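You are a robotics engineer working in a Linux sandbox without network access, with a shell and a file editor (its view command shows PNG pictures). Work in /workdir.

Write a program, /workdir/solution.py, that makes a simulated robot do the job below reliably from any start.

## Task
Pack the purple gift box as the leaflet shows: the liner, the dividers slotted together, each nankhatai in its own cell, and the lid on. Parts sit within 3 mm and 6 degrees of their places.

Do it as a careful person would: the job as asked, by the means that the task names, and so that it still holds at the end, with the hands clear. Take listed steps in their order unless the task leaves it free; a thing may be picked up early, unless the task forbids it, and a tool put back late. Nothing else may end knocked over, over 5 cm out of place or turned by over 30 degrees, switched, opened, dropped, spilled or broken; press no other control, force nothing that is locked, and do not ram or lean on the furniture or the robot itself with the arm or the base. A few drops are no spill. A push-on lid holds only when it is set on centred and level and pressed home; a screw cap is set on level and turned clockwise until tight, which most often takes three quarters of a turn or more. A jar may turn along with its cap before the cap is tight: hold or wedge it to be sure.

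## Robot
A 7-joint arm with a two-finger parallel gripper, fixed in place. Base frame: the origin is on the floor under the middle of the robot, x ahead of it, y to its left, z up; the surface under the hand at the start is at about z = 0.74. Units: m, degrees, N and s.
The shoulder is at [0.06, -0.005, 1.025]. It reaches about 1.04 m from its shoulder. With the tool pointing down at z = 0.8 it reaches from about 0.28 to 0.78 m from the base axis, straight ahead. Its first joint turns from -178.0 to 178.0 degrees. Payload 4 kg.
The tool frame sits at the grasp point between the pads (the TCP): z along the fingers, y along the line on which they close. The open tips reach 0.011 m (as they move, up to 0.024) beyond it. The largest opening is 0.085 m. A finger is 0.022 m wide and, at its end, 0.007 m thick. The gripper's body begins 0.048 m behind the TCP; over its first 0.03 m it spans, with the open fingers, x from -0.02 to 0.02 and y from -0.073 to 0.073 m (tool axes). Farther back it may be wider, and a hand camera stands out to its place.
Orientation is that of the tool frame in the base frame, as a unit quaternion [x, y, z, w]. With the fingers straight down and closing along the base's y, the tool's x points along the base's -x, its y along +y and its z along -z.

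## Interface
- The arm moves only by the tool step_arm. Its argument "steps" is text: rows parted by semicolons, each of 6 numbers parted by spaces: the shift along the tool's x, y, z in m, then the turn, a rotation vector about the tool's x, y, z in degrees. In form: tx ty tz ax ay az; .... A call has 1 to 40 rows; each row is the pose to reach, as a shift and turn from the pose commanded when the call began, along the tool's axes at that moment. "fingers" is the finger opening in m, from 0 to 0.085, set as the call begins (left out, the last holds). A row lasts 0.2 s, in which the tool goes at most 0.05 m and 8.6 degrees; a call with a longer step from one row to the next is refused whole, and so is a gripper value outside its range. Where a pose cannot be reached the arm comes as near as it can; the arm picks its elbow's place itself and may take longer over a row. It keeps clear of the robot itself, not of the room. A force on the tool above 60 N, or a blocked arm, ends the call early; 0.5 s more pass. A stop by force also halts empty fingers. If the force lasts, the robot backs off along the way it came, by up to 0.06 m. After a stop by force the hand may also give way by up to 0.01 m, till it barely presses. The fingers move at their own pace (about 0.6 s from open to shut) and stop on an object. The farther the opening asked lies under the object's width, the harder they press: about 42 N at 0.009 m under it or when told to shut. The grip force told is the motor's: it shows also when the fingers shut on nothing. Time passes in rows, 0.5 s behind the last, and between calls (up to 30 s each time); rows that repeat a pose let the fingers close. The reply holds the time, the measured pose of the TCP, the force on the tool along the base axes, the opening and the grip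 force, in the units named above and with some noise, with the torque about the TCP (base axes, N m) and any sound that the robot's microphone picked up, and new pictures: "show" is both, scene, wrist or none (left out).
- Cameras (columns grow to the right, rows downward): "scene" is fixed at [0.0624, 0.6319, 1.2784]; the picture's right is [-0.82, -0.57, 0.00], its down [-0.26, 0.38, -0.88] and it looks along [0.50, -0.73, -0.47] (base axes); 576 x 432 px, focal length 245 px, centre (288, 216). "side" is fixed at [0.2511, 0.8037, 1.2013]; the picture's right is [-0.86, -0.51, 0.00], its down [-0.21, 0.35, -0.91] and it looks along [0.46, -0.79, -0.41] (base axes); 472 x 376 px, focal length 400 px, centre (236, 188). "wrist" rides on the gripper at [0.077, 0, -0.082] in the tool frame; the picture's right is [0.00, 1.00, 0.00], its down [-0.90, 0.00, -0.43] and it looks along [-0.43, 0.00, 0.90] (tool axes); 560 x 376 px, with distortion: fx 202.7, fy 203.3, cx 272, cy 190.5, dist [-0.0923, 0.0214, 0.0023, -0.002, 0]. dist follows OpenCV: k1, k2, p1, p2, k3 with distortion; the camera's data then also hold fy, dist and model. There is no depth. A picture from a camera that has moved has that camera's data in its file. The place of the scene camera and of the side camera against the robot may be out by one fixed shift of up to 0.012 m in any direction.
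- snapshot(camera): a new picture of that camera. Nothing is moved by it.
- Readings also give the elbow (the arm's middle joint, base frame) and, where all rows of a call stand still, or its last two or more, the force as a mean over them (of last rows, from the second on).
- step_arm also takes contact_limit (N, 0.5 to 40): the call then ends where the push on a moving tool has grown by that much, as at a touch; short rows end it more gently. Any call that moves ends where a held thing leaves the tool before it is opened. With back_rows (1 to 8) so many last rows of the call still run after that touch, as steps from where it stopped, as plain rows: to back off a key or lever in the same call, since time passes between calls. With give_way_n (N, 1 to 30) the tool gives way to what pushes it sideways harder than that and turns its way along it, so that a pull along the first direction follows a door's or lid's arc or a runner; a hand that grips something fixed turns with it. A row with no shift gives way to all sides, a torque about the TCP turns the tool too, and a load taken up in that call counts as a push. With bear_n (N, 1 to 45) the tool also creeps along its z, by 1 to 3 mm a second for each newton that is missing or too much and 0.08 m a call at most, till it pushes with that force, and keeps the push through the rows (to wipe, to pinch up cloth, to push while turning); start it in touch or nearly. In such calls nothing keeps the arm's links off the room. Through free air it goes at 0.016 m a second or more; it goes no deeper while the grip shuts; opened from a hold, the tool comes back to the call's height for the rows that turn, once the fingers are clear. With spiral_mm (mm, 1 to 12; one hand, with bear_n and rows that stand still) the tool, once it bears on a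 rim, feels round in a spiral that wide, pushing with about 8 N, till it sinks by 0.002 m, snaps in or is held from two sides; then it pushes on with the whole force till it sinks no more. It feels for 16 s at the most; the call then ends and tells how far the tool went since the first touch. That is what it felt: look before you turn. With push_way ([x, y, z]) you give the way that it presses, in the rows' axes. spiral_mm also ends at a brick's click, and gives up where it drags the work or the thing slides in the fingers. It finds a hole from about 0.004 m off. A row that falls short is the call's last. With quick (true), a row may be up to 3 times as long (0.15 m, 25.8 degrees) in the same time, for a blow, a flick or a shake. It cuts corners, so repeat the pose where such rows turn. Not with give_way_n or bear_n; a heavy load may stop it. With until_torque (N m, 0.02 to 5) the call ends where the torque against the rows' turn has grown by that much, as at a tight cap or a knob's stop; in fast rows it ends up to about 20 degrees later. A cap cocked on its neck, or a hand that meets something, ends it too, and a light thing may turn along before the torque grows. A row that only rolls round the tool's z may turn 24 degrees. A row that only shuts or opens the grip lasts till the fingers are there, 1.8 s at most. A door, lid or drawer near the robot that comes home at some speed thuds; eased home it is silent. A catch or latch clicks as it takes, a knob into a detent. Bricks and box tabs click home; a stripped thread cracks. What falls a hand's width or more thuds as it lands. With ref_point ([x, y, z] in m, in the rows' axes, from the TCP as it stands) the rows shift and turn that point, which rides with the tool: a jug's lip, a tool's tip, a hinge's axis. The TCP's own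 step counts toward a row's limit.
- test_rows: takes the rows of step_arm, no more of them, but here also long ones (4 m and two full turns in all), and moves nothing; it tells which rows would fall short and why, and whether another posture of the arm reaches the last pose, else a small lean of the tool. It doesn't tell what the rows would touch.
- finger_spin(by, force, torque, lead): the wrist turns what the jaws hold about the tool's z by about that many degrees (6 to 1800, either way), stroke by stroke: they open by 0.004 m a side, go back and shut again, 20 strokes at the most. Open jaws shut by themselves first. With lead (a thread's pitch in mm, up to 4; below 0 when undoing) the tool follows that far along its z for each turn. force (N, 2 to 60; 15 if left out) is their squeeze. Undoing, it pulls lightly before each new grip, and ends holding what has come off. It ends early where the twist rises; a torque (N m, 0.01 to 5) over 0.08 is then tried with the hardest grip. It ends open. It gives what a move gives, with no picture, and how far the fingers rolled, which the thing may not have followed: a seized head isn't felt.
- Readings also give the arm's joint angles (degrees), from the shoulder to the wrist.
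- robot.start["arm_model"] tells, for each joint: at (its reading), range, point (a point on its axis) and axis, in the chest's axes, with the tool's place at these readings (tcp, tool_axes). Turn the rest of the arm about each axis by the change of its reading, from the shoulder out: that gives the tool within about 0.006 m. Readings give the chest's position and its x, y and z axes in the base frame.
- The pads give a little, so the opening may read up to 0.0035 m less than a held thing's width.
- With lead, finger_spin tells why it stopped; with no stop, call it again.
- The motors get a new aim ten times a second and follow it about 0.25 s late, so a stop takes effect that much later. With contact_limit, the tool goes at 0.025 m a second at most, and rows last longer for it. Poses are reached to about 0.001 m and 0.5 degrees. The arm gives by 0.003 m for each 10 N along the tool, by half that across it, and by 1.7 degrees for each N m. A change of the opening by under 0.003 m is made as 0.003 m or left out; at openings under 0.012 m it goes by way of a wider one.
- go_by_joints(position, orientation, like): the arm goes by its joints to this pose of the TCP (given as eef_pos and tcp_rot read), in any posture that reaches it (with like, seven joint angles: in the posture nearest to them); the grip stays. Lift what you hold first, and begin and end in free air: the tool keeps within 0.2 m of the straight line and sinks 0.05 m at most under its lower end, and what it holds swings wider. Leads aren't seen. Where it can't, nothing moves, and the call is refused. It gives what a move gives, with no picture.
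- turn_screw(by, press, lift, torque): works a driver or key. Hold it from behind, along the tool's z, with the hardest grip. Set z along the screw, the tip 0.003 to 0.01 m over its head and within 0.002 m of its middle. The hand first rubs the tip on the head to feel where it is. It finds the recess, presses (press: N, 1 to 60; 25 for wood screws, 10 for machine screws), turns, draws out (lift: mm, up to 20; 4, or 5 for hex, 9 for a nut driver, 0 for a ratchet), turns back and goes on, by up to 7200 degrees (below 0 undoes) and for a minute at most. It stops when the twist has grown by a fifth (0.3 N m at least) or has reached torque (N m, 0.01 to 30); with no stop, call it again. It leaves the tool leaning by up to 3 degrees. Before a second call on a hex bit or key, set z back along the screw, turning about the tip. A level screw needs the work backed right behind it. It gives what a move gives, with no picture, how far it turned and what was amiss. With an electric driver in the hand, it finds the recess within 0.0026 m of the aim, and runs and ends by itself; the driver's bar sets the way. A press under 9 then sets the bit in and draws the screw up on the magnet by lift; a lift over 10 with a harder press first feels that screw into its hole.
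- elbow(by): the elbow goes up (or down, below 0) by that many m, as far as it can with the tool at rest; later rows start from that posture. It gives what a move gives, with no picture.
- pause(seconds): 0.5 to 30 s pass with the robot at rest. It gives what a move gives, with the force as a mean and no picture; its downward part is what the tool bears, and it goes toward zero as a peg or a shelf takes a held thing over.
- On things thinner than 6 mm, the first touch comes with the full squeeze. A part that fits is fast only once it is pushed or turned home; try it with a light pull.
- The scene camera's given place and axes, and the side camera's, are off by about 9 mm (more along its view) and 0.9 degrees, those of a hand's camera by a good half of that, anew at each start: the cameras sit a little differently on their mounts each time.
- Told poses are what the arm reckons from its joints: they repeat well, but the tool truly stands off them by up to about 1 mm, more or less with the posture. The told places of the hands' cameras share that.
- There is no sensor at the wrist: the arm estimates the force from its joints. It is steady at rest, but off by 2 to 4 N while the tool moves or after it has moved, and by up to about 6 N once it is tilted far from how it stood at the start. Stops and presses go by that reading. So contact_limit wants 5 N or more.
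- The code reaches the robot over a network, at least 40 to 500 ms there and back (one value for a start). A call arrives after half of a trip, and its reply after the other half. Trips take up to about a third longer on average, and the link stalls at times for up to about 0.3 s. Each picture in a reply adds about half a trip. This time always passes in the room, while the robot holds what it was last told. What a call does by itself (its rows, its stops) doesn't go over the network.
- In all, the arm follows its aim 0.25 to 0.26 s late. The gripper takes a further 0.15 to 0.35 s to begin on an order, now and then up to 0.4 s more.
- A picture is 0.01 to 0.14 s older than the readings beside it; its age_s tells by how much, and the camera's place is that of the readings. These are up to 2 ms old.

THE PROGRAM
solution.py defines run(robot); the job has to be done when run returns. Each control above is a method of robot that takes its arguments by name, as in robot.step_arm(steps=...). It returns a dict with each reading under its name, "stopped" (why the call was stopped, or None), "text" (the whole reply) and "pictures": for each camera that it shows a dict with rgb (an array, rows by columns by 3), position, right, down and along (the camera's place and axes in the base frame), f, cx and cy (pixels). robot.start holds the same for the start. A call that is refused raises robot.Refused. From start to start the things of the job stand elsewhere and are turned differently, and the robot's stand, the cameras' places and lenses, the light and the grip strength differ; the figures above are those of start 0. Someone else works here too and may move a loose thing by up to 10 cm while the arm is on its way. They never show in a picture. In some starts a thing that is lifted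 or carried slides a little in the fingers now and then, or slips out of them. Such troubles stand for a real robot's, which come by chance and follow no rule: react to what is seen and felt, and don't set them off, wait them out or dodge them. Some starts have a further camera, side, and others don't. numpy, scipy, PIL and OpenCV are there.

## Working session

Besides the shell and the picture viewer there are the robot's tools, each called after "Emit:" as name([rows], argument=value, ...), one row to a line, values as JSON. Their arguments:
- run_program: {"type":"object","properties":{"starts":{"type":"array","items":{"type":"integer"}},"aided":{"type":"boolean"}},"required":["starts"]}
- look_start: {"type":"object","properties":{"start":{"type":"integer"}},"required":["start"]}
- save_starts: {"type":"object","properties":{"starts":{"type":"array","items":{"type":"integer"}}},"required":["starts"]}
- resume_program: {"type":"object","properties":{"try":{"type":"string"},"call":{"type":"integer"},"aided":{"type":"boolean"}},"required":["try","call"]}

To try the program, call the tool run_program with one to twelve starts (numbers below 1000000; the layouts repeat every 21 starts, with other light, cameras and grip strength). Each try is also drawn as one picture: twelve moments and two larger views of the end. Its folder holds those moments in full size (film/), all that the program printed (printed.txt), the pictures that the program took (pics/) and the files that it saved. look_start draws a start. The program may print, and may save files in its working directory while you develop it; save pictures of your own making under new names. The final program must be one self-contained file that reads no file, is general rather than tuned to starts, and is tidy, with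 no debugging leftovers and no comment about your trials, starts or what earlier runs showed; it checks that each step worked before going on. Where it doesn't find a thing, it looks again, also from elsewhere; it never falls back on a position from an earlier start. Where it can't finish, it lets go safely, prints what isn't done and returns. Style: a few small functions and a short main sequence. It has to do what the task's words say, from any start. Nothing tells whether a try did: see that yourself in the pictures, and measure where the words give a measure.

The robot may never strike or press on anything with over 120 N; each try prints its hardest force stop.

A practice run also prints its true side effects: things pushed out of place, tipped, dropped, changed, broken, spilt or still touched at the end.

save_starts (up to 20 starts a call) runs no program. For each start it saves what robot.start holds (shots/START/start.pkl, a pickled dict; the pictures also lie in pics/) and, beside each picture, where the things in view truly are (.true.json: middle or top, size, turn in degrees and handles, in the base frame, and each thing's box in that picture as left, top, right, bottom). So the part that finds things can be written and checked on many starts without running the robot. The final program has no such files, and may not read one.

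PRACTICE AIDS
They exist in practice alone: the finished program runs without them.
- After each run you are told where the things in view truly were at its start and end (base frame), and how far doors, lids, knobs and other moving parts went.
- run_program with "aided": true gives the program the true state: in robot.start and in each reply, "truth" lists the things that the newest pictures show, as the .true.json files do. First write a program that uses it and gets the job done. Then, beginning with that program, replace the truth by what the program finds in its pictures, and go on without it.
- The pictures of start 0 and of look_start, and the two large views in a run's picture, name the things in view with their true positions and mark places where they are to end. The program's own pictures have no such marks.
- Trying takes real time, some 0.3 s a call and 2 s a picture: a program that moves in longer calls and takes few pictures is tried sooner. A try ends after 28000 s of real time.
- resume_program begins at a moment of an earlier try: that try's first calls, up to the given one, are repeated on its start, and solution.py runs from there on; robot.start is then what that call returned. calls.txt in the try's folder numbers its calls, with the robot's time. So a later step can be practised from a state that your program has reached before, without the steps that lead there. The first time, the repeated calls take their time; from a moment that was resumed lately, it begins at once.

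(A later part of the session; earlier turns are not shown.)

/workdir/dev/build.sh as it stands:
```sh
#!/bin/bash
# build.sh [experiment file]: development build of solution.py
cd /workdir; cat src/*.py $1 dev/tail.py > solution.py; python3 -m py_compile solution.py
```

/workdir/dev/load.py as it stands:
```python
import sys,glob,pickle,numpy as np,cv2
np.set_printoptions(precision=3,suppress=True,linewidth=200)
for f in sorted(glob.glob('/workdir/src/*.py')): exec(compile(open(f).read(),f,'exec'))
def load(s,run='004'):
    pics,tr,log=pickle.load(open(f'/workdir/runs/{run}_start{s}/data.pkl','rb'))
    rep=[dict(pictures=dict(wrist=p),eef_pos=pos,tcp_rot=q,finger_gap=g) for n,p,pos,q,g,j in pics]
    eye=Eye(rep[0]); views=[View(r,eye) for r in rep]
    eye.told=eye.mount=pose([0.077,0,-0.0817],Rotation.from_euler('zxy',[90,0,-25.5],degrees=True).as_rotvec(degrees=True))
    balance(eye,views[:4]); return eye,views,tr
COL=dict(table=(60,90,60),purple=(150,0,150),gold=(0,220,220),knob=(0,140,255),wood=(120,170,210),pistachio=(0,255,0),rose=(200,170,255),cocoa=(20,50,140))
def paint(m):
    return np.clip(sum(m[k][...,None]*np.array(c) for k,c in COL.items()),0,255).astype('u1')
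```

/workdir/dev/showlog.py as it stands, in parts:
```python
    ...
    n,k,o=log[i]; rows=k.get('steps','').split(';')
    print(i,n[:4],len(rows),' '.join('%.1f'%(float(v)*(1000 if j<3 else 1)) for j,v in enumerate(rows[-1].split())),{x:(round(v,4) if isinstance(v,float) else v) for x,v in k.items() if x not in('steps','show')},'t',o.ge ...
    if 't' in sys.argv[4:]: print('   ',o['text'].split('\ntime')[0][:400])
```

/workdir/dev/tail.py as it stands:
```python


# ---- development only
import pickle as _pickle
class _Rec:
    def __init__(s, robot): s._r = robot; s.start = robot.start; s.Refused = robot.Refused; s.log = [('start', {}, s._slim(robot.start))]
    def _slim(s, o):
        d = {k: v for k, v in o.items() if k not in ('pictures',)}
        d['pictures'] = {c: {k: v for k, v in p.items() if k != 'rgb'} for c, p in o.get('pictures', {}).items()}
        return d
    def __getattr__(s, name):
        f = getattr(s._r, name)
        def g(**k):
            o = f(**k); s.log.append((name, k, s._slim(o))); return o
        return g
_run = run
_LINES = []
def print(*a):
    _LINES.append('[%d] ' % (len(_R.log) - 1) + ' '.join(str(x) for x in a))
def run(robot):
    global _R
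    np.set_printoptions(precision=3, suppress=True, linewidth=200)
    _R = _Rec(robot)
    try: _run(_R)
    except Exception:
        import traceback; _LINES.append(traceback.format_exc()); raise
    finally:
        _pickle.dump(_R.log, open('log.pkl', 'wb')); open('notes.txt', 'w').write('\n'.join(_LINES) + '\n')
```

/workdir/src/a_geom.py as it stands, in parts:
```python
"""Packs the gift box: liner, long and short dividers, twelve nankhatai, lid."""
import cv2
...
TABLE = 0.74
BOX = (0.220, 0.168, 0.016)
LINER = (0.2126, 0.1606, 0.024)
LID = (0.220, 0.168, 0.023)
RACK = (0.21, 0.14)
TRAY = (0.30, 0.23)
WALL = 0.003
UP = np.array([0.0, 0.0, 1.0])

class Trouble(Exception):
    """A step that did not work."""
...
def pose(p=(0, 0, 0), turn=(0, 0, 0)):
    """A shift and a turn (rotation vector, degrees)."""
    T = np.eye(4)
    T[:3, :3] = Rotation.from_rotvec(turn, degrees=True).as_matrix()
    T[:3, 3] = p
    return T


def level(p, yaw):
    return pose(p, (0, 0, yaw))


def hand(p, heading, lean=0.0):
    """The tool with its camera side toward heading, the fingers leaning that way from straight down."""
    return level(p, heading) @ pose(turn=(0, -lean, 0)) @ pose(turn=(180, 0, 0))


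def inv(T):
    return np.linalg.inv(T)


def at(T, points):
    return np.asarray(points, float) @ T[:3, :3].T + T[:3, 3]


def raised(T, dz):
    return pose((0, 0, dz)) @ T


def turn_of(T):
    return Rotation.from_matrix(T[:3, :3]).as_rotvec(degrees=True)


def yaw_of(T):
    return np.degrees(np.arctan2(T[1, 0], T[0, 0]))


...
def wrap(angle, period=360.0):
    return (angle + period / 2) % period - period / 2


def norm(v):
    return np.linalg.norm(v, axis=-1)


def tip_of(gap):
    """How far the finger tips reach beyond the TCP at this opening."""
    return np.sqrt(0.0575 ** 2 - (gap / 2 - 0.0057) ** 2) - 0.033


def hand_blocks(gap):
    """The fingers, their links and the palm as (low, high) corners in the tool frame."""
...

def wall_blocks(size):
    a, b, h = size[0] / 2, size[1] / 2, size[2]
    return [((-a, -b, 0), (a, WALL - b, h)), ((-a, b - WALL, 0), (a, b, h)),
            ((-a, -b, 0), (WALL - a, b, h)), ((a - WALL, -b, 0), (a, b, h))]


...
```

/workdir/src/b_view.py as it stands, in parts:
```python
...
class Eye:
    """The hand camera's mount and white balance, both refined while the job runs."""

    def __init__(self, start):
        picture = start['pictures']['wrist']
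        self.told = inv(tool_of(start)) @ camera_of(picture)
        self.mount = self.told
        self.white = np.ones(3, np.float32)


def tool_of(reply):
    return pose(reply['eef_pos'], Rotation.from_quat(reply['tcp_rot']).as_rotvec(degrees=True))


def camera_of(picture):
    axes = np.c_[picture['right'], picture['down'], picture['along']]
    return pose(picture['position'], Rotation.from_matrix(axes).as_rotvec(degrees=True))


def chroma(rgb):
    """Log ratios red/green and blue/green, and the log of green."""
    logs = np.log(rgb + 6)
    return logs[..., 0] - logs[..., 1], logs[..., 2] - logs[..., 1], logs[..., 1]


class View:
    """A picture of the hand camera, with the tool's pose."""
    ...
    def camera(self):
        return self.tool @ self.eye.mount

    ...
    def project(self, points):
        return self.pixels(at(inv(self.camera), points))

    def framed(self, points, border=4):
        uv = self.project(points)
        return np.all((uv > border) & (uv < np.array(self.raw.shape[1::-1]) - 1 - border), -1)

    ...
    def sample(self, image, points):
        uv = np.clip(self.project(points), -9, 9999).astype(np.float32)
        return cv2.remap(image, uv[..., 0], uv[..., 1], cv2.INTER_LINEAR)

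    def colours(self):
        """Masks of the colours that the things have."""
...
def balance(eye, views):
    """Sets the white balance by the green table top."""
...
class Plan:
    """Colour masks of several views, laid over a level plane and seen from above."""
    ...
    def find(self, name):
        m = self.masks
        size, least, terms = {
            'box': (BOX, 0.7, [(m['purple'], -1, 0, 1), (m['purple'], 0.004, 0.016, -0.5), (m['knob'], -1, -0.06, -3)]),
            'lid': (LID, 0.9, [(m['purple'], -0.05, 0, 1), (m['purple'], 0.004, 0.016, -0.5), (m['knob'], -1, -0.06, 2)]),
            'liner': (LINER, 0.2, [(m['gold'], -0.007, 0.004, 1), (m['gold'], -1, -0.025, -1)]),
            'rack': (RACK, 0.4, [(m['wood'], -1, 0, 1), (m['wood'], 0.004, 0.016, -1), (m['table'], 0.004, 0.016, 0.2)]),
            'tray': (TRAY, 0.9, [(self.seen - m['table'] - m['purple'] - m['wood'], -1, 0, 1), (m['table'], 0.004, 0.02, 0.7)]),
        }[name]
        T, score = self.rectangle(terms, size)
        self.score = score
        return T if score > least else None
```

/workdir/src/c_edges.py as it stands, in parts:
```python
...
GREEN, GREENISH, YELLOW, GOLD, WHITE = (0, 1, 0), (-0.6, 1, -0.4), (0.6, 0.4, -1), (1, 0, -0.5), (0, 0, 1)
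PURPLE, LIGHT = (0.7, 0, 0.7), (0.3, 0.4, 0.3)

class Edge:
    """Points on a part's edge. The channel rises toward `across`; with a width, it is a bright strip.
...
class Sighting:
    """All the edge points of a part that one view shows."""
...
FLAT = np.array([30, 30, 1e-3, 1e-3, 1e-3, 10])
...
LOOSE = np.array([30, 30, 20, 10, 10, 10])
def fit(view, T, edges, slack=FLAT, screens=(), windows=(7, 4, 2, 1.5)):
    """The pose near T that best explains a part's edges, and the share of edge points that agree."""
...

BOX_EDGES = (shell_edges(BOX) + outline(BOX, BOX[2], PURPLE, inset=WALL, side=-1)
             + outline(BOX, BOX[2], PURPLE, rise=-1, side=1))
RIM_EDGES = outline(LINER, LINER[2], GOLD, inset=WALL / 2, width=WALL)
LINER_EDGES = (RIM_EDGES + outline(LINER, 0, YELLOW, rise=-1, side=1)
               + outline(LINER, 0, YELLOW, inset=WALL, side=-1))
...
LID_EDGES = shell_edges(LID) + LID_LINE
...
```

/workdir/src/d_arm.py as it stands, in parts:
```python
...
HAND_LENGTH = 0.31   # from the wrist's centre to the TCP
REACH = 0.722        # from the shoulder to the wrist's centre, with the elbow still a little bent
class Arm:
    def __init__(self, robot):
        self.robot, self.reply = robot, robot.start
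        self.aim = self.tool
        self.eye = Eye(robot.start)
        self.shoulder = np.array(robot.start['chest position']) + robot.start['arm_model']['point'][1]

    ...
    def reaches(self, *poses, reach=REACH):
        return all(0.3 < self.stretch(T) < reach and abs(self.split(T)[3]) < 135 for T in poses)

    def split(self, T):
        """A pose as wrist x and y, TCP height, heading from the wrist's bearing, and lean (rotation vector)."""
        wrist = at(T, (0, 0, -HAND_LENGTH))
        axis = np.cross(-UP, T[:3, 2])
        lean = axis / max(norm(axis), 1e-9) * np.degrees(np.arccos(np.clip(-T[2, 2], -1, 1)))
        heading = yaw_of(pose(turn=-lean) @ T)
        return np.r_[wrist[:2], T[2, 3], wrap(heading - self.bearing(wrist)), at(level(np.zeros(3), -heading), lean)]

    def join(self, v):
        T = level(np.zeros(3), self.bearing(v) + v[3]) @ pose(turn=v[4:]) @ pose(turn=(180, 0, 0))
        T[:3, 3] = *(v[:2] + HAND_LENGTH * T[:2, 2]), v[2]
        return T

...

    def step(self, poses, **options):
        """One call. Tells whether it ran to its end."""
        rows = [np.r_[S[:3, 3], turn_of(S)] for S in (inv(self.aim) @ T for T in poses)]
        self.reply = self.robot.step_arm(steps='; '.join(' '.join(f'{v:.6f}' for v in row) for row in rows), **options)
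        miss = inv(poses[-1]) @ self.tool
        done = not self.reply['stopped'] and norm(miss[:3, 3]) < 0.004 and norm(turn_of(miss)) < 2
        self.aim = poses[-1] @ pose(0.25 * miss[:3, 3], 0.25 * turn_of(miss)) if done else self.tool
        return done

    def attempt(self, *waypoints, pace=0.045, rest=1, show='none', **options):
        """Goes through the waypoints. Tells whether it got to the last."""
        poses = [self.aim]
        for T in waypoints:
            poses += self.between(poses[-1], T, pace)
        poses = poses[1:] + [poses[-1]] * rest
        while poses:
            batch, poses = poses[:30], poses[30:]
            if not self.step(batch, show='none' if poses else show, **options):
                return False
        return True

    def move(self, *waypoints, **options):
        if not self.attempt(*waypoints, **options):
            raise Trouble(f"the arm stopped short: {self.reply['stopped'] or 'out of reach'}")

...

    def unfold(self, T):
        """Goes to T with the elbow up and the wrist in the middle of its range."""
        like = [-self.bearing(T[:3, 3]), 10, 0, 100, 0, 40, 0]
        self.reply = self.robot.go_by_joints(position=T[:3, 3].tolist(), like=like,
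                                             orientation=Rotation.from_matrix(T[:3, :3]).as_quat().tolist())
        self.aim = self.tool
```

View /workdir/v/a.png

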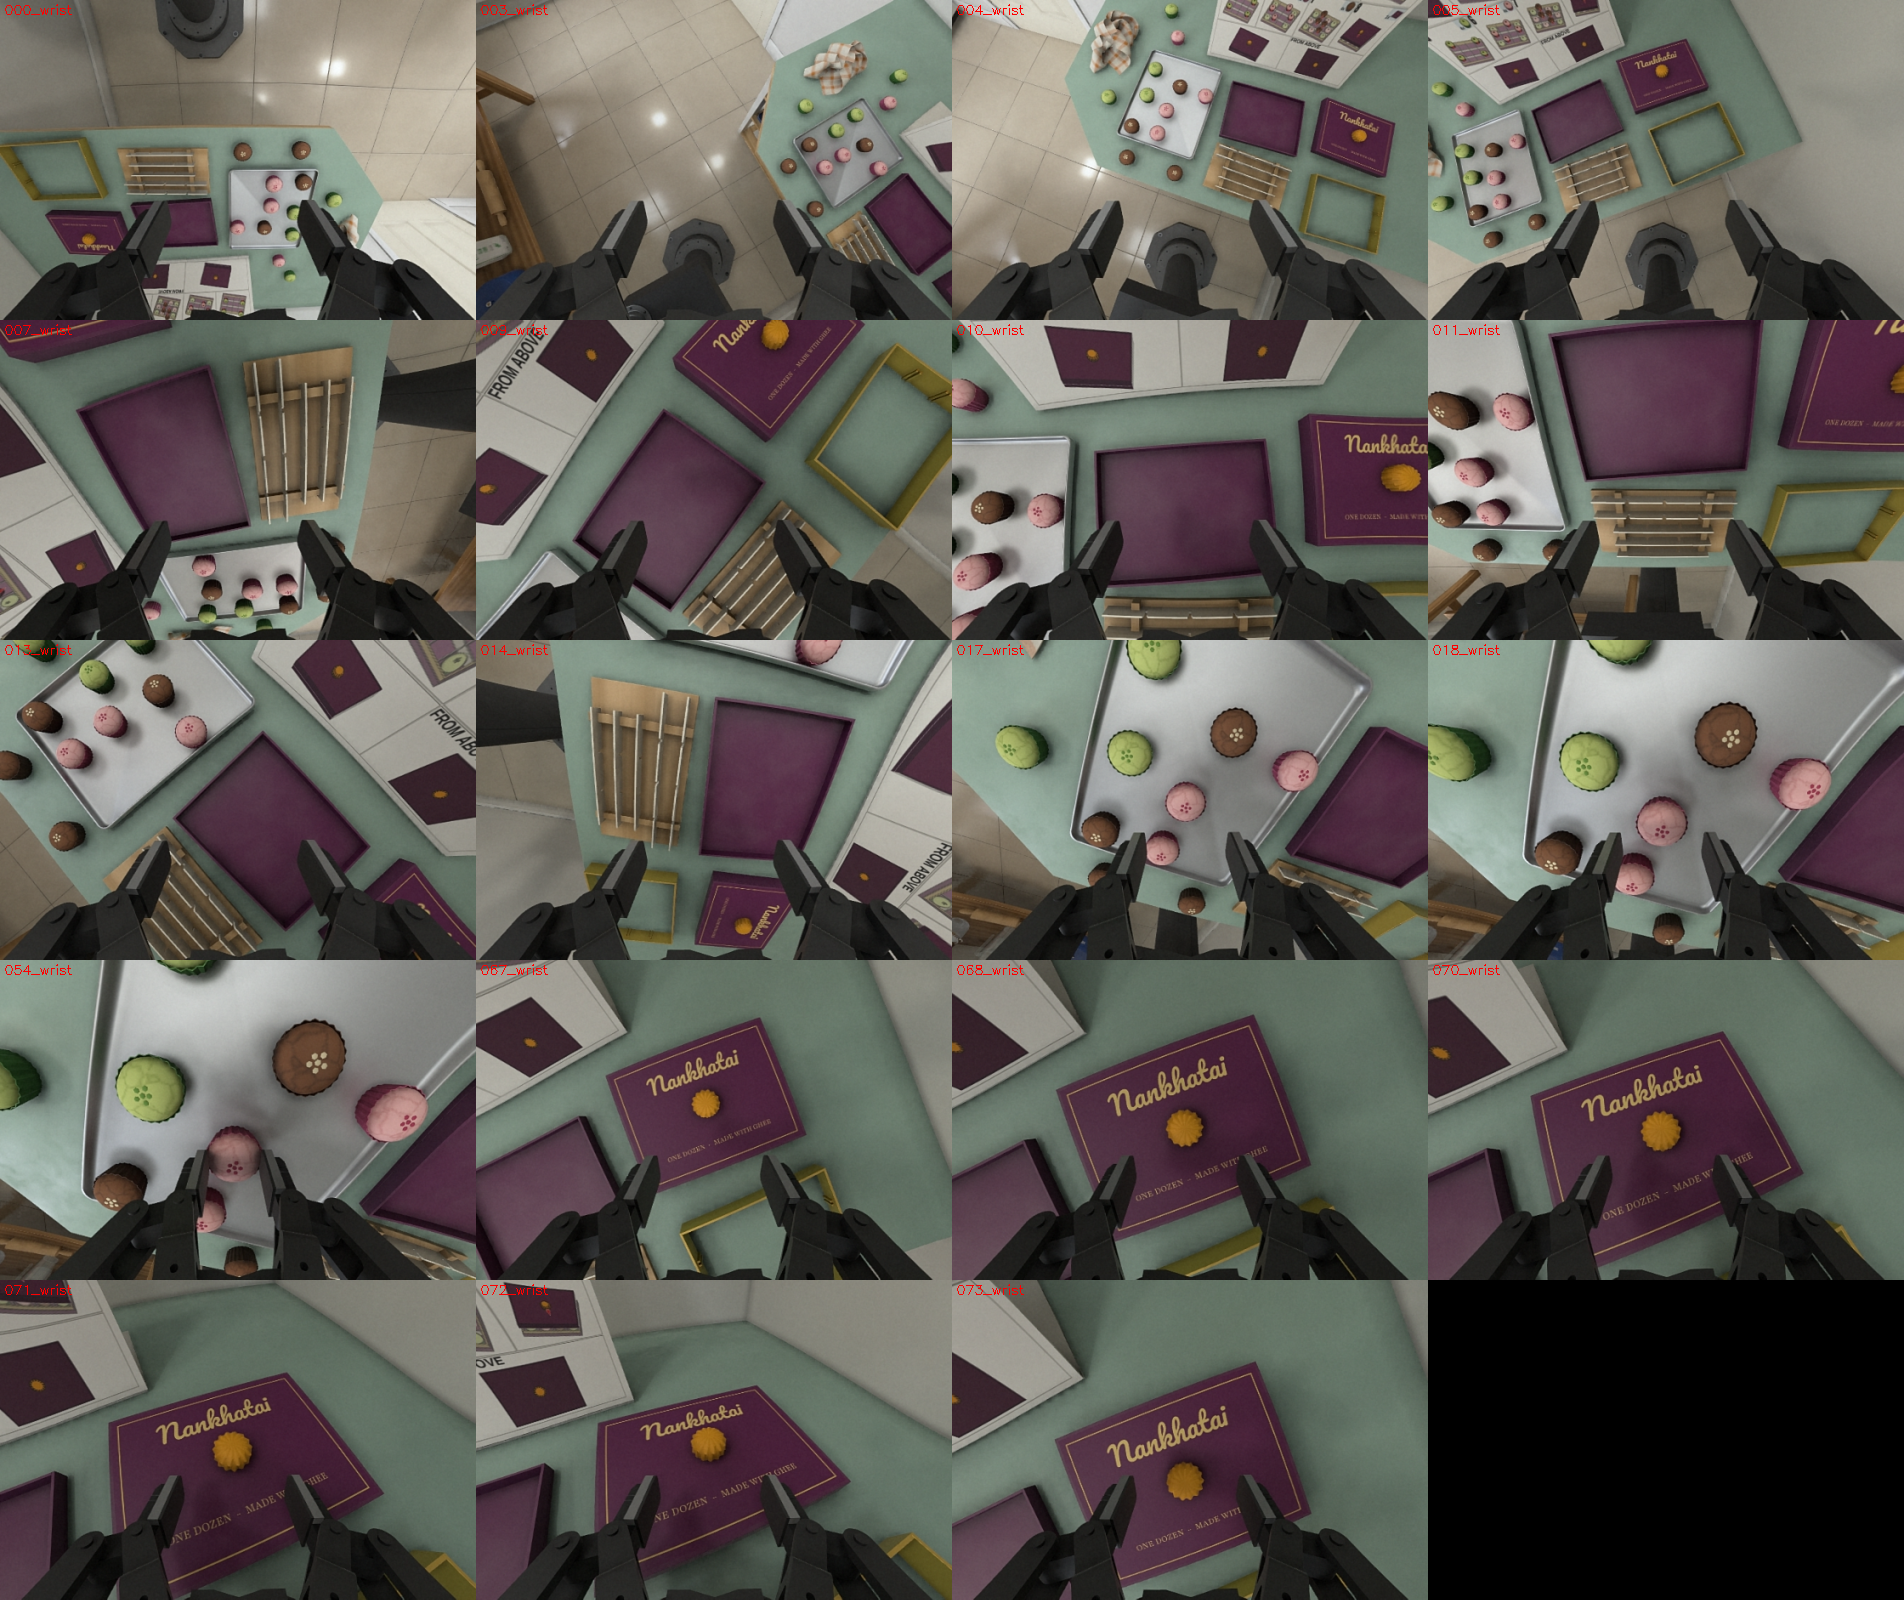

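```bash
cd /workdir && cat > dev/t5.py <<'E'
exec(open('/workdir/dev/load.py').read())
cal=pickle.load(open('/workdir/dev/cal.pkl','rb'))
def ray(v,uv):
    p=v.picture; K=np.array([[p['f'],0,p['cx']],[0,p['fy'],p['cy']],[0,0,1]])
    x=cv2.undistortPoints(np.array([[uv]],float),K,np.array(p['dist']))[0,0]; C=v.camera
    return C[:3,3],C[:3,:3]@np.r_[x,1]
eye,views,tr=load(21); eye.mount=cal[21][0]; v=views[10]
P=[]
for uv in ((452/3,725/3),(1196/3,707/3)):
    o,d=ray(v,uv); P.append(o+d*(0.741-o[2])/d[2])
W=norm(P[0]-P[1]); print(P,W)
(o,d1),(o,d2)=ray(v,(171/3,44/3)),ray(v,(1447/3,29/3))
u=(P[1]-P[0])/W; n=np.cross(UP,u)
def f(x):
    up=x[0]*(np.cos(x[1])*UP+np.sin(x[1])*n)
    return np.r_[v.project(P[0]+up)-(171/3,44/3),v.project(P[1]+up)-(1447/3,29/3)]
r=least_squares(f,[0.27,0.5]); L,a=r.x; print(L,np.degrees(a),r.fun)
up=np.array([0,np.sin(a),np.cos(a)])
NG=(0.7,-0.4,0.2)
E_=[Edge(np.outer(np.linspace(-W/2,W/2,80),(1,0,0)),(1,0,0),up,(1,-0.6,0))]+[Edge((s*W/2,0,0)+np.outer(np.linspace(0.01,0.15,30),up),up,(-s,0,0),(1,-0.6,0)) for s in(-1,1)]
for s in range(21,31):
    eye,views,tr=load(s); eye.mount=cal[s][0]; B=cal[s][1][0]; rack=np.array([t for t in tr if 'short' in t['name']][0]['centre'])
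    if at(inv(B),rack)[1]>0: B=B@level((0,0,0),180)
    base=round(yaw_of(B)/45)*45
    best=(None,0)
    for dx in (-0.04,0,0.04):
      for dy in (0.11,0.135,0.16):
        T,sh=fit(views[10],level(B[:3,3],base)@level((dx,dy,0),0),E_,windows=(16,8,4,2))
        if sh>best[1]: best=(T,sh)
    T=best[0]; rel=inv(B)@T
    ck=at(inv(T),np.array([t['centre'] for t in tr if 'nank' in t['name']])); ck=ck[ck[:,1]>-0.06]
    print(s,'%.2f'%best[1],rel[:2,3],'%.1f %.1f'%(yaw_of(rel),yaw_of(T)),'box in leaflet',at(inv(T),B[:3,3])[:2],'cakes',(ck[:,:2]+(W/2,0)).round(3).tolist())
E
OMP_NUM_THREADS=1 python3 dev/t5.py; python3 - <<'E'
import cv2,numpy as np
a=cv2.imread('/workdir/runs/007_start0/pics/054_wrist.png')[80:290,110:560]; b=cv2.imread('/workdir/runs/007_start0/pics/072_wrist.png')[160:230,230:320]
a=cv2.resize(a,None,fx=3,fy=3,interpolation=cv2.INTER_CUBIC); b=cv2.resize(b,(450,350),interpolation=cv2.INTER_CUBIC)
c=cv2.resize(cv2.imread('/workdir/runs/007_start0/pics/010_wrist.png')[140:220,450:560],(450,280),interpolation=cv2.INTER_CUBIC)
cv2.imwrite('/workdir/v/a.png',np.hstack([a,np.vstack([b,c])]))
E
```

```text
[array([0.87 , 0.214, 0.741]), array([ 0.913, -0.21 ,  0.741])] 0.42716196124933015
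0.30360848796658574 30.235759284780194 [ 0.952 -0.725  0.955  0.7  ]
21 0.99 [0.008 0.163] 1.5 -84.0 box in leaflet [-0.013 -0.163] cakes [[-0.139, 0.126], [-0.095, 0.03]]
22 0.96 [-0.022  0.144] -11.4 -92.4 box in leaflet [ 0.05  -0.137] cakes []
23 1.00 [-0.024  0.137] 0.2 -47.3 box in leaflet [ 0.023 -0.137] cakes [[-0.086, -0.022]]
24 1.00 [-0.012  0.134] 3.3 -85.4 box in leaflet [ 0.004 -0.134] cakes [[-0.116, 0.124]]
25 1.00 [-0.032  0.134] 4.9 -90.5 box in leaflet [ 0.02  -0.137] cakes [[-0.15, 0.09]]
26 0.97 [-0.028  0.118] -3.0 -88.6 box in leaflet [ 0.034 -0.116] cakes [[-0.052, 0.106]]
27 1.00 [-0.064  0.127] 12.7 -87.1 box in leaflet [ 0.034 -0.138] cakes [[-0.071, 0.115]]
28 0.93 [-0.049  0.149] 1.1 -91.4 box in leaflet [ 0.046 -0.15 ] cakes [[-0.16, 0.099]]
29 1.00 [0.026 0.13 ] -7.1 -90.1 box in leaflet [-0.01  -0.132] cakes [[-0.206, 0.085]]
30 1.00 [0.009 0.149] -4.9 -1.6 box in leaflet [ 0.004 -0.149] cakes [[-0.179, 0.026]]
```

View /workdir/v/a.png

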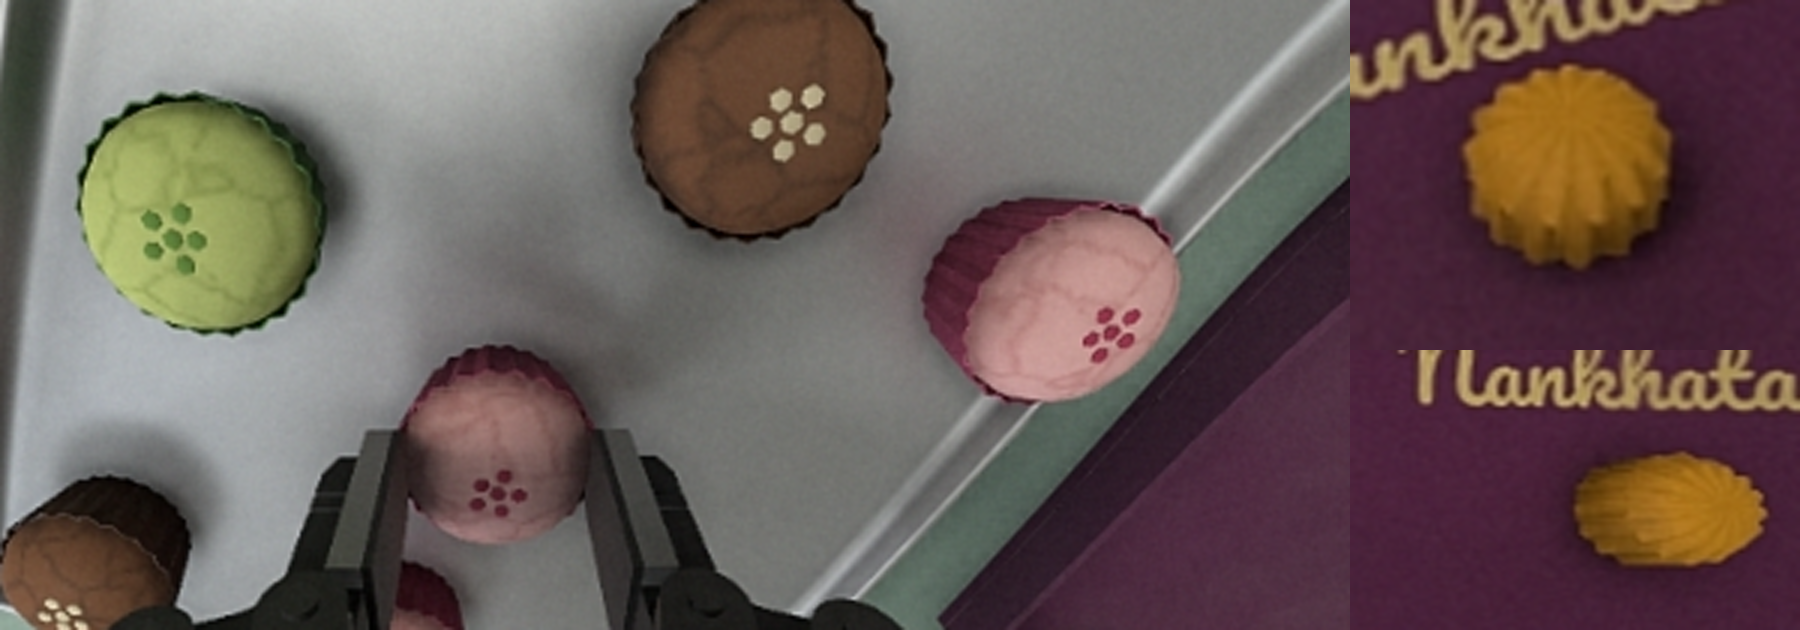

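```bash
cd /workdir && python3 - <<'E'
import re
p='src/a_geom.py'; s=open(p).read()
s=s.replace('''RACK = (0.21, 0.14)
TRAY = (0.30, 0.23)
WALL = 0.003
''','''LONG, SHORT = (0.205, 0.002, 0.018), (0.153, 0.002, 0.018)
RACK = (0.21, 0.14, 0.006)
LEAFLET = (0.427, 0.30)
SLOPE = np.array([0.0, 0.5, 0.866])  # up the leaflet's face, in its own frame
WALL = 0.003
PITCH = 0.052
''')
s=s.replace('''def inv(T):''','''def pinch(p, heading, lean, gap):
    """The tool with its finger tips, at this opening, on either side of p."""
    return hand(p, heading, lean) @ pose((0, 0, -tip_of(gap)))


def inv(T):''')
s=s.replace('''def wall_blocks(size):''','''def hand_points(gap):
    """Points all over the hand, its camera and the wrist."""
    blocks = hand_blocks(gap) + [((0.04, -0.025, -0.115), (0.112, 0.025, -0.068)),
                                 ((-0.058, -0.02, -0.125), (0.04, 0.02, -0.082)),
                                 ((0.0, -0.046, -0.16), (0.085, 0.046, -0.125)),
                                 ((-0.042, -0.042, -0.3), (0.042, 0.042, -0.085))]
    points = []
    for low, high in blocks:
        spacing = 0.006 if high[2] > -0.02 else 0.014
        ticks = [np.linspace(a, b, 2 + int((b - a) / spacing)) for a, b in zip(low, high)]
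        grid = np.stack(np.meshgrid(*ticks), -1).reshape(-1, 3)
        points.append(grid[np.any((grid == low) | (grid == high), 1)])
    return np.concatenate(points)


def corners(size):
    return np.array([(x * size[0] / 2, y * size[1] / 2, 0) for x in (-1, 1) for y in (-1, 1)])


def solid_blocks(size):
    return [((-size[0] / 2, -size[1] / 2, 0), (size[0] / 2, size[1] / 2, size[2]))]


def wall_blocks(size):''')
open(p,'w').write(s)

p='src/b_view.py'; s=open(p).read()
s=s.replace('''    def __init__(self, start):
        picture = start['pictures']['wrist']
        self.told = inv(tool_of(start)) @ camera_of(picture)
        self.mount = self.told
        self.white = np.ones(3, np.float32)
''','''    def __init__(self):
        self.told = self.mount = pose((0.077, 0, -0.0817), (0, -25.5, 0)) @ pose(turn=(0, 0, 90))
        self.white = np.ones(3, np.float32)
''')
s=s.replace('''            'tray': (TRAY, 0.9, [(self.seen - m['table'] - m['purple'] - m['wood'], -1, 0, 1), (m['table'], 0.004, 0.02, 0.7)]),
''','')
open(p,'w').write(s)

p='src/c_edges.py'; s=open(p).read()
s=s.replace('''BOX_EDGES = (''','''def divider_edges(size):
    """A divider's top, as a camera right over it sees it, and the top's two ends."""
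    half, top = size[0] / 2, size[2]
    x = np.arange(0.004 - half, half - 0.003, 0.002)
    x = x[abs(wrap(x, PITCH)) > 0.004] if size == LONG else x
    ends = [Edge([(end * half, 0, top)] * 6, (0, 1, 0), (-end, 0, 0), WHITE) for end in (-1, 1)]
    return [Edge(np.outer(x, (1, 0, 0)) + top * UP, (1, 0, 0), (0, 1, 0), WHITE, size[1])] + ends


def leaflet_edges():
    half = LEAFLET[0] / 2
    sides = [Edge((end * half, 0, 0) + np.outer(np.linspace(0.01, 0.15, 30), SLOPE), SLOPE, (-end, 0, 0), PAPER)
             for end in (-1, 1)]
    return sides + [Edge(np.outer(np.linspace(-half, half, 80), (1, 0, 0)), (1, 0, 0), SLOPE, PAPER)]


BOX_EDGES = (''')
s=s.replace("PURPLE, LIGHT = (0.7, 0, 0.7), (0.3, 0.4, 0.3)","PURPLE, LIGHT, PAPER = (0.7, 0, 0.7), (0.3, 0.4, 0.3), (1, -0.6, 0)")
open(p,'w').write(s)

p='src/d_arm.py'; s=open(p).read()
s=s.replace("self.eye = Eye(robot.start)","self.eye = Eye()")
a=s.index("    def step(self"); b=s.index("    def attempt(self")
s=s[:a]+'''    def step(self, poses, **options):
        """One call. Tells whether it ran to its end."""
        rows = [np.r_[S[:3, 3], turn_of(S)] for S in (inv(self.aim) @ T for T in poses)]
        self.reply = self.robot.step_arm(steps='; '.join(' '.join(f'{v:.6f}' for v in row) for row in rows), **options)
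        if self.reply['stopped'] or 'out of reach' in self.reply['text']:
            print('   STOP', self.reply['stopped'], '|', self.reply['text'].split('time:')[0][:200])
            self.aim = self.tool
            return False
        miss = inv(poses[-1]) @ self.tool
        follow = 0.25 * (norm(miss[:3, 3]) < 0.0015)  # keeps the aim from drifting off the robot's own
        self.aim = poses[-1] @ pose(follow * miss[:3, 3], follow * turn_of(miss))
        return True

'''+s[b:]
s=s.replace('''    def unfold(self, T):''','''    def settle(self, T, points, tolerance=0.0003):
        """The joints stick a little: comes to T afresh until these points of the tool stand true in plan."""
        bias = np.zeros(3)
        for attempt in range(14):
            side = (-1) ** attempt
            aside = pose((0, 0, 0.004)) @ T @ pose((0.002 * side, 0.002 * side, 0), (0, 0, 2.5 * side))
            self.move(aside, pose(bias) @ T, pace=0.01, rest=2)
            miss = (at(self.tool, points) - at(T, points))[:, :2]
            if abs(miss).max() < tolerance * (1 + attempt / 10):
                break
            bias[:2] -= 0.3 * miss.mean(0)
        print('   settle', attempt, (miss * 1e3).round(2).tolist())

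    def unfold(self, T):''')
s=s.replace('''    def split(self, T):''','''    def drawn_in(self, T):
        """T, shifted on the level toward the shoulder as far as the reach needs."""
        arm = at(T, (0, 0, -HAND_LENGTH)) - self.shoulder
        excess = max(0.0, 1 - np.sqrt(REACH ** 2 - arm[2] ** 2) / norm(arm[:2]))
        return pose((*(-excess * arm[:2]), 0)) @ T

    def polar(self, radius, bearing, z):
        return at(level((*self.shoulder[:2], z), bearing), (radius, 0, 0))

    def split(self, T):''')
open(p,'w').write(s)
E
cat > src/e_bench.py <<'E'


# ---------------------------------------------------------------- the bench: where things are, and ways between them
CARRY = 0.845   # the TCP's height on the way
EDGES = dict(box=BOX_EDGES, liner=LINER_EDGES, lid=LID_EDGES, rim=RIM_EDGES)


class Bench:
    def __init__(self, arm):
        self.arm, self.where = arm, {}

    def overview(self):
        """Pictures of the whole table."""
        arm = self.arm
        bearings = sorted((60, 20, -20), key=lambda b: abs(b - arm.bearing(arm.aim[:3, 3])))
        return [arm.look(hand(arm.polar(0.43, b, 1.1), b, 32)) for b in sorted(bearings, reverse=bearings[0] > 0)]

    def survey(self):
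        arm = self.arm
        arm.unfold(hand(arm.polar(0.43, 60, 1.1), 60, 32))
        views = self.overview()
        balance(arm.eye, views)
        plan = Plan(views, (0.6, 0.1), 0.72, TABLE + 0.012, 0.004)
        for name in ('box', 'liner', 'lid', 'rack'):
            self.where[name] = plan.find(name)
            if self.where[name] is None:
                raise Trouble(f'the {name} is not to be seen')
        views += self.calibrate()
        self.leaflet = find_leaflet(views, self.where['box'], self.where['rack'])

    def calibrate(self):
        arm, box = self.arm, self.where['box']
        bearing = arm.bearing(box[:3, 3])
        spot = level(arm.polar(min(norm(box[:2, 3] - arm.shoulder[:2]), 0.72), bearing, 0), bearing)
        views = [arm.look(hand(at(spot, p), bearing + heading, lean)) for p, heading, lean in (
            ((-0.08, 0, 0.89), -100, 0), ((-0.04, -0.04, 0.88), -50, 25), ((-0.01, 0, 0.86), 0, 30),
            ((-0.07, 0, 0.89), 0, 0), ((-0.04, 0.04, 0.88), 50, 25), ((-0.08, 0, 0.89), 100, 0))]
        poses, share = calibrate(arm.eye, views, [(self.where[name], EDGES[name]) for name in ('box', 'liner')])
        self.where['box'], self.where['liner'] = poses
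        print('cal', share, (inv(arm.eye.told) @ arm.eye.mount)[:3, 3] * 1e3, poses[0][:3, 3], yaw_of(poses[0]))
        return views

    def track(self, name, view, screens=()):
        """Measures a thing anew in this view. Tells whether it was there."""
        T = self.where[name]
        for fresh in (False, True):
            if fresh:
                found = Plan([view], T[:3, 3], 0.26, T[2, 3] + 0.015, 0.004).find(name.replace('rim', 'liner'))
                if found is None:
                    return False
                T = level((*found[:2, 3], T[2, 3]), yaw_of(T) + wrap(yaw_of(found) - yaw_of(T), 180))
            fitted, share = fit(view, T, EDGES[name], FLAT, screens, (12, 7, 4, 2, 1.5) if fresh else (7, 4, 2, 1.5))
            print('   track', name, '%.2f' % share, (fitted[:3, 3] - self.where[name][:3, 3]) * 1e3, '%.2f' % wrap(yaw_of(fitted) - yaw_of(self.where[name])))
            if share > 0.6:
                self.where[name] = fitted
                return True
        return False

    def above(self, p, height=0.12):
        """A pose from which the camera looks down on p."""
        bearing = self.arm.bearing(p)
        lean = np.clip(20 + 130 * (norm(p[:2] - self.arm.shoulder[:2]) - 0.75), 20, 50)
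        return self.in_front(hand(at(level(p, bearing), (-0.05, 0, height)), bearing, lean))

    def locate(self, name):
        """Goes to look at a thing, and looks for it if it has been moved."""
        for height in (0.14, 0.26):
            if self.track(name, self.look(self.above(self.where[name][:3, 3], height))):
                return self.where[name]
        raise Trouble(f'the {name} is not to be seen')

    def off_leaflet(self, points):
        """The distance of points from the leaflet and the space behind it."""
        p = at(inv(self.leaflet), points)
        return np.maximum(abs(p[..., 0]) - LEAFLET[0] / 2, p @ np.cross((1, 0, 0), SLOPE))

    def in_front(self, T):
        """T, drawn back until the hand is in reach and in front of the leaflet's plane."""
        ahead = at(inv(self.leaflet) @ T, hand_points(0.085)) @ np.cross((1, 0, 0), SLOPE)
        return self.arm.drawn_in(pose(self.leaflet[:3, 1] * min(0.0, ahead.min() - 0.015) / SLOPE[2]) @ T)

    def way(self, T):
        """Waypoints to T: up, across in front of the leaflet, and down."""
        arm = self.arm
        if norm((inv(arm.aim) @ T)[:3, 3]) < 0.035 and norm(turn_of(inv(arm.aim) @ T)) < 8:
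            return [T]
        start, end = (raised(P, max(0.0, CARRY - P[2, 3])) for P in (arm.aim, T))
        points = [arm.drawn_in(start), self.in_front(start), self.in_front(end), arm.drawn_in(end)]
        return [P for P, Q in zip(points, [arm.aim] + points) if not np.allclose(P, Q) and not np.allclose(P, T)] + [T]

    def go(self, T, **options):
        self.arm.move(*self.way(T), **options)

    def look(self, T, **options):
        return self.arm.look(*self.way(T), **options)


def find_leaflet(views, box, rack):
    """The leaflet's pose. It stands behind the box, as seen from the rack."""
    behind = box if at(inv(box), rack[:3, 3])[1] < 0 else box @ level((0, 0, 0), 180)
    along, up = np.linspace(-1, 1, 15) * LEAFLET[0] / 2, np.linspace(0.01, 0.08, 6)
    rim = [np.outer(along, (1, 0, 0))] + [x * np.array((1, 0, 0)) + np.outer(up, SLOPE) for x in along[[0, -1]]]
    out = np.repeat([-SLOPE, (-1, 0, 0), (1, 0, 0)], [len(r) for r in rim], 0) * 0.008
    poses = np.array([behind @ level((x, y, 0), yaw) for x in np.arange(-0.16, 0.16, 0.008)
                      for y in np.arange(0.08, 0.28, 0.008) for yaw in range(-24, 25, 3)])
    score = 0
    for view in views:
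        table = view.colours()['table'].astype(np.float32)
        inner, outer = (np.einsum('nij,kj->nki', poses[:, :3, :3], np.concatenate(rim) + s * out) + poses[:, None, :3, 3]
                        for s in (-1, 1))
        score = score + np.sum((view.sample(table, outer) - view.sample(table, inner)) * view.framed(outer), 1)
    T = poses[score.argmax()]
    view = max(views, key=lambda v: Sighting(v, T, leaflet_edges(), 1).expected)
    T, share = fit(view, T, leaflet_edges())
    print('leaflet', share, T[:3, 3], yaw_of(T), score.max())
    return T
E
cat > dev/t6.py <<'E'
exec(open('/workdir/dev/load.py').read())
import time
cal=pickle.load(open('/workdir/dev/cal.pkl','rb'))
for s in range(21,31):
    eye,views,tr=load(s); eye.mount=cal[s][0]; B=cal[s][1][0]; rack=np.array([t for t in tr if 'short' in t['name']][0]['centre'])
    t0=time.time(); T=find_leaflet(views[1:10],B,level(rack,0)); print(s,at(inv(T),B[:3,3]),time.time()-t0)
E
sed -i 's/eye=Eye(rep\[0\])/eye=Eye()/; /eye.told=eye.mount=pose/d' dev/load.py; python3 -c "
exec(open('dev/load.py').read())
print(Eye().told, pose([0.077,0,-0.0817],Rotation.from_euler('zxy',[90,0,-25.5],degrees=True).as_rotvec(degrees=True)))"; OMP_NUM_THREADS=1 python3 dev/t6.py
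```

```text
[[ 0.    -0.903 -0.431  0.077]
 [ 1.     0.     0.     0.   ]
 [ 0.    -0.431  0.903 -0.082]
 [ 0.     0.     0.     1.   ]] [[ 0.    -0.903 -0.431  0.077]
 [ 1.     0.     0.     0.   ]
 [ 0.    -0.431  0.903 -0.082]
 [ 0.     0.     0.     1.   ]]
leaflet 1.0 [0.893 0.003 0.739] -84.01315936631204 128.10449
21 [-0.013 -0.165 -0.   ] 1.9664146900177002
leaflet 1.0 [0.884 0.034 0.74 ] -92.3916345896077 127.75391
22 [ 0.05 -0.14 -0.  ] 1.8808927536010742
leaflet 0.9428571428571428 [0.722 0.318 0.739] -47.33700772192922 137.82617
23 [ 0.02  -0.138  0.   ] 1.857788324356079
leaflet 1.0 [ 0.882 -0.091  0.74 ] -85.26887382571287 141.37695
24 [ 0.001 -0.137 -0.   ] 1.8433547019958496
leaflet 1.0 [ 0.786 -0.074  0.74 ] -90.56806827831888 145.65625
25 [ 0.019 -0.139 -0.   ] 1.8977856636047363
leaflet 1.0 [ 0.82  -0.079  0.74 ] -88.72067832901106 145.07227
26 [ 0.032 -0.118  0.   ] 1.94439697265625
leaflet 1.0 [ 0.828 -0.024  0.74 ] -87.27033078212014 134.7832
27 [ 0.034 -0.141 -0.   ] 1.9122793674468994
leaflet 1.0 [ 0.785 -0.021  0.739] -91.40752916284552 134.89746
28 [ 0.045 -0.151  0.   ] 1.9335894584655762
leaflet 1.0 [ 0.825 -0.167  0.74 ] -89.88164346089965 143.5459
29 [-0.013 -0.135  0.   ] 1.95375394821167
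leaflet 1.0 [0.625 0.638 0.74 ] -1.5175623262335456 134.31445
30 [ 0.    -0.151 -0.   ] 1.9882678985595703
```

```bash
cd /workdir && python3 - <<'E'
p='src/c_edges.py'; s=open(p).read()
a=s.index("def divider_edges"); b=s.index("def leaflet_edges")
s=s[:a]+'''def divider_edges(size, edge_on):
    """A divider's top with its two ends: a bright strip when seen edge on, else the side away from the camera."""
    half, top = size[0] / 2, size[2]
    x = np.arange(0.008 - half, half - 0.007, 0.002)
    line = np.outer(x[abs(wrap(x - (size == SHORT) * PITCH / 2, PITCH)) > 0.005], (1, 0, 0)) + top * UP
    ends = [Edge([(end * half, 0, top)] * 6, (0, 1, 0), (-end, 0, 0), WHITE) for end in (-1, 1)]
    if edge_on:
        return ends + [Edge(line, (1, 0, 0), (0, 1, 0), WHITE, size[1])]
    return ends + [Edge(line + (0, y * size[1] / 2, 0), (1, 0, 0), (0, -y, 0), WHITE, side=(0, -y, 0)) for y in (-1, 1)]


'''+s[b:]
open(p,'w').write(s)
E
cat > src/f_parts.py <<'E'


# ---------------------------------------------------------------- liner, dividers and lid
SLID = np.array([3, 0.3, 0.3, 0.05, 0.1, 1])  # how a divider may stand off its place in the fingers


def wall_grips(y, z, rise):
    """Pinches on a wall that runs along x, with the lean as their cost."""
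    for lean in range(0, 46, 3):
        s = np.sin(np.radians(lean))
        for way in (1, -1):
            yield lean, pinch((0.005 * way * s, y, z + rise * s), 90 - 90 * way, lean, WALL)


class Liner:
    name, base, size, opening = 'liner', 'box', LINER, 0.024
    entry = BOX[2] - WALL   # the height over its seat at which it meets the box
    edges, blocks, slack = LINER_EDGES, wall_blocks(LINER), LOOSE
    grips = [g for y in (-1, 1) for g in wall_grips(y * (LINER[1] - WALL) / 2, LINER[2] - 0.010, 0.003)]

    def seat(self):
        return pose((0, 0, WALL))

    def find(self, bench):
        return bench.locate('liner')


class Divider:
    base, opening, entry, slack = 'rim', 0.016, LINER[2], SLID

    def __init__(self, size, place):
        self.size, self.place = size, place
        self.name = 'long divider' if size == LONG else 'short divider'
        self.edges, self.blocks = divider_edges(size, True), solid_blocks(size)
        self.grips = list(wall_grips(0, size[2] - 0.013, 0.009))

    def seat(self):
        return level((0, self.place, 0), 0) if self.size == LONG else level((self.place, 0, 0), 90)

    def find(self, bench):
        rack = bench.where['rack']
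        view = bench.look(bench.above(rack[:3, 3], 0.12))
        rack = Plan([view], rack[:3, 3], 0.26, TABLE + 0.006, 0.004).find('rack')
        if rack is None:
            raise Trouble('the rack is not to be seen')
        rack[2, 3] = bench.where['box'][2, 3]
        bench.where['rack'] = rack
        return divider_in(view, rack, self.size)


def divider_in(view, rack, size):
    """The pose of a divider of this size that stands in the rack."""
    a, b, _ = chroma(view.rgb)
    x, y = np.meshgrid(np.arange(-0.13, 0.13, 0.002), np.arange(-0.08, 0.08, 0.001))
    count = round(size[0] / 0.002)
    kernel = np.r_[[-1] * 6, [1] * count, [-1] * 6].astype(np.float32)[None] / count
    best = (0.7, None)
    for yaw in np.arange(-6, 6.1, 0.5):
        frame = rack @ level((0, 0, RACK[2]), yaw)
        pale = view.sample(cv2.GaussianBlur(b - a, (0, 0), 1), at(frame, np.dstack([x, y, 0 * x + 0.011])))
        ridge = np.tanh(np.clip(pale - np.maximum(np.roll(pale, 9, 0), np.roll(pale, -9, 0)), 0, 1) / 0.2)
        score = cv2.filter2D(ridge, -1, kernel, borderType=cv2.BORDER_CONSTANT)
        i = np.unravel_index(score.argmax(), score.shape)
        if score[i] > best[0]:
            best = (score[i], frame @ pose((x[i], y[i], 0)))
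    print('   divider', best[0], best[1] is not None and (best[1][:3, 3], yaw_of(best[1])))
    if best[1] is None:
        raise Trouble('no such divider stands in the rack')
    return best[1]


def choose_grip(bench, part, source):
    """The part's pose in the tool frame and its seat, for the easiest grip that serves at both ends."""
    arm, options = bench.arm, []
    for lean, grip in part.grips:
        for seat in (part.seat(), part.seat() @ level((0, 0, 0), 180)):
            ends = source @ grip, bench.where[part.base] @ seat @ grip
            poses = [*ends, raised(ends[0], 0.035), raised(ends[1], part.entry + 0.008)]
            if arm.reaches(*poses, reach=REACH + 0.01):
                stretch = [arm.stretch(T) for T in poses]
                cost = (lean + 3000 * max(0.0, max(stretch) - REACH + 0.01) + 30 * np.mean(stretch)
                        + 0.04 * sum(abs(arm.split(T)[3]) for T in ends))
                options.append((cost, ends, inv(grip), seat))
    for cost, ends, held, seat in sorted(options, key=lambda option: option[0]):
        if min(bench.off_leaflet(at(T, hand_points(part.opening))).min() for T in ends) > 0.008:
            print('   grip', '%.1f' % cost, [(round(arm.stretch(T), 3), arm.split(T)[3:].round(0)) for T in ends])
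            return held, seat
    raise Trouble(f'the {part.name} is out of reach')


def take(bench, part):
    arm = bench.arm
    source = part.find(bench)
    held, seat = choose_grip(bench, part, source)
    view = bench.look(raised(source, 0.035) @ inv(held), fingers=part.opening)
    fitted, share = fit(view, source, part.edges)
    print('   take', part.name, '%.2f' % share, (inv(source) @ fitted)[:3, 3] * 1e3, fitted[:3, 3], yaw_of(fitted))
    source = fitted
    arm.move(raised(source, 0.016) @ inv(held))
    arm.move(source @ inv(held), contact_limit=10)
    arm.grip(0.0)
    held = inv(arm.tool) @ source
    held[1, 3] = inv(choose_grip(bench, part, source)[0] * 0 + np.eye(4))[1, 3] * 0 + held[1, 3]
    print('   gap', arm.gap, arm.reply['finger_force'])
    arm.move(raised(arm.aim, 0.03), pace=0.01)
    return held, seat


def measure(view, part, held):
    fitted, share = fit(view, view.tool @ held, part.edges, part.slack)
    change = inv(view.tool @ held) @ fitted
    print('   held', '%.2f' % share, change[:3, 3] * 1e3, turn_of(change))
    return inv(view.tool) @ fitted


def insert(bench, part, held, seat):
    arm = bench.arm
    view = bench.look(raised(bench.where[part.base] @ seat, part.entry + 0.008) @ inv(held))
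    held = measure(view, part, held)
    bench.track(part.base, view, [(view.tool @ held, part.blocks, 0.001)])
    goal = bench.where[part.base] @ seat
    points = at(held, corners(part.size))
    arm.settle(raised(goal, part.entry + 0.002) @ inv(held), points)
    h = part.entry + 0.002
    for new in ((0.009, 0.0005) if part.name == 'liner' else (0.020, 0.014, 0.006, 0.0005)):
        ok = arm.attempt(raised(arm.aim, new - h), pace=0.003, contact_limit=8, rest=2, show='wrist')
        h = new
        view = View(arm.reply, arm.eye)
        print('  down', h, ok, arm.reply['wrist_force'], ((at(arm.tool, points) - at(raised(goal, h), corners(part.size))) @ goal[:3, :3] * 1e3).round(2)[[0, 3]].tolist())
        measure(view, part, held)
        if not ok:
            break
    arm.grip(0.014)
    arm.move(raised(arm.aim, 0.03), pace=0.015)
E
cat > dev/e2.py <<'E'

def run(robot):
    arm=Arm(robot); bench=Bench(arm); bench.survey()
    parts=[Liner()]+[Divider(LONG,y) for y in (-0.026,0.026)]+[Divider(SHORT,x) for x in (0,-0.052,0.052)]
    for i,part in enumerate(parts):
        print('==',part.name)
        held,seat=take(bench,part); insert(bench,part,held,seat)
        if i==0: bench.where['rim']=bench.where['box']@pose((0,0,WALL))
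        view=bench.look(bench.above(bench.where['rim'][:3,3],0.1),fingers=0.085); bench.track('rim',view)
        for q in parts[1:i+1]:
            T0=bench.where['rim']@q.seat(); T,sh=fit(view,T0,divider_edges(q.size,abs(at(inv(T0),view.camera[:3,3])[1])<0.01))
            print('   placed','%.2f'%sh,(inv(T0)@T)[:3,3]*1e3,'%.2f'%yaw_of(inv(T0)@T))
E
sed -i '/held\[1, 3\] = inv(choose_grip/d' src/f_parts.py; dev/build.sh dev/e2.py
```

```text
(no output)
```

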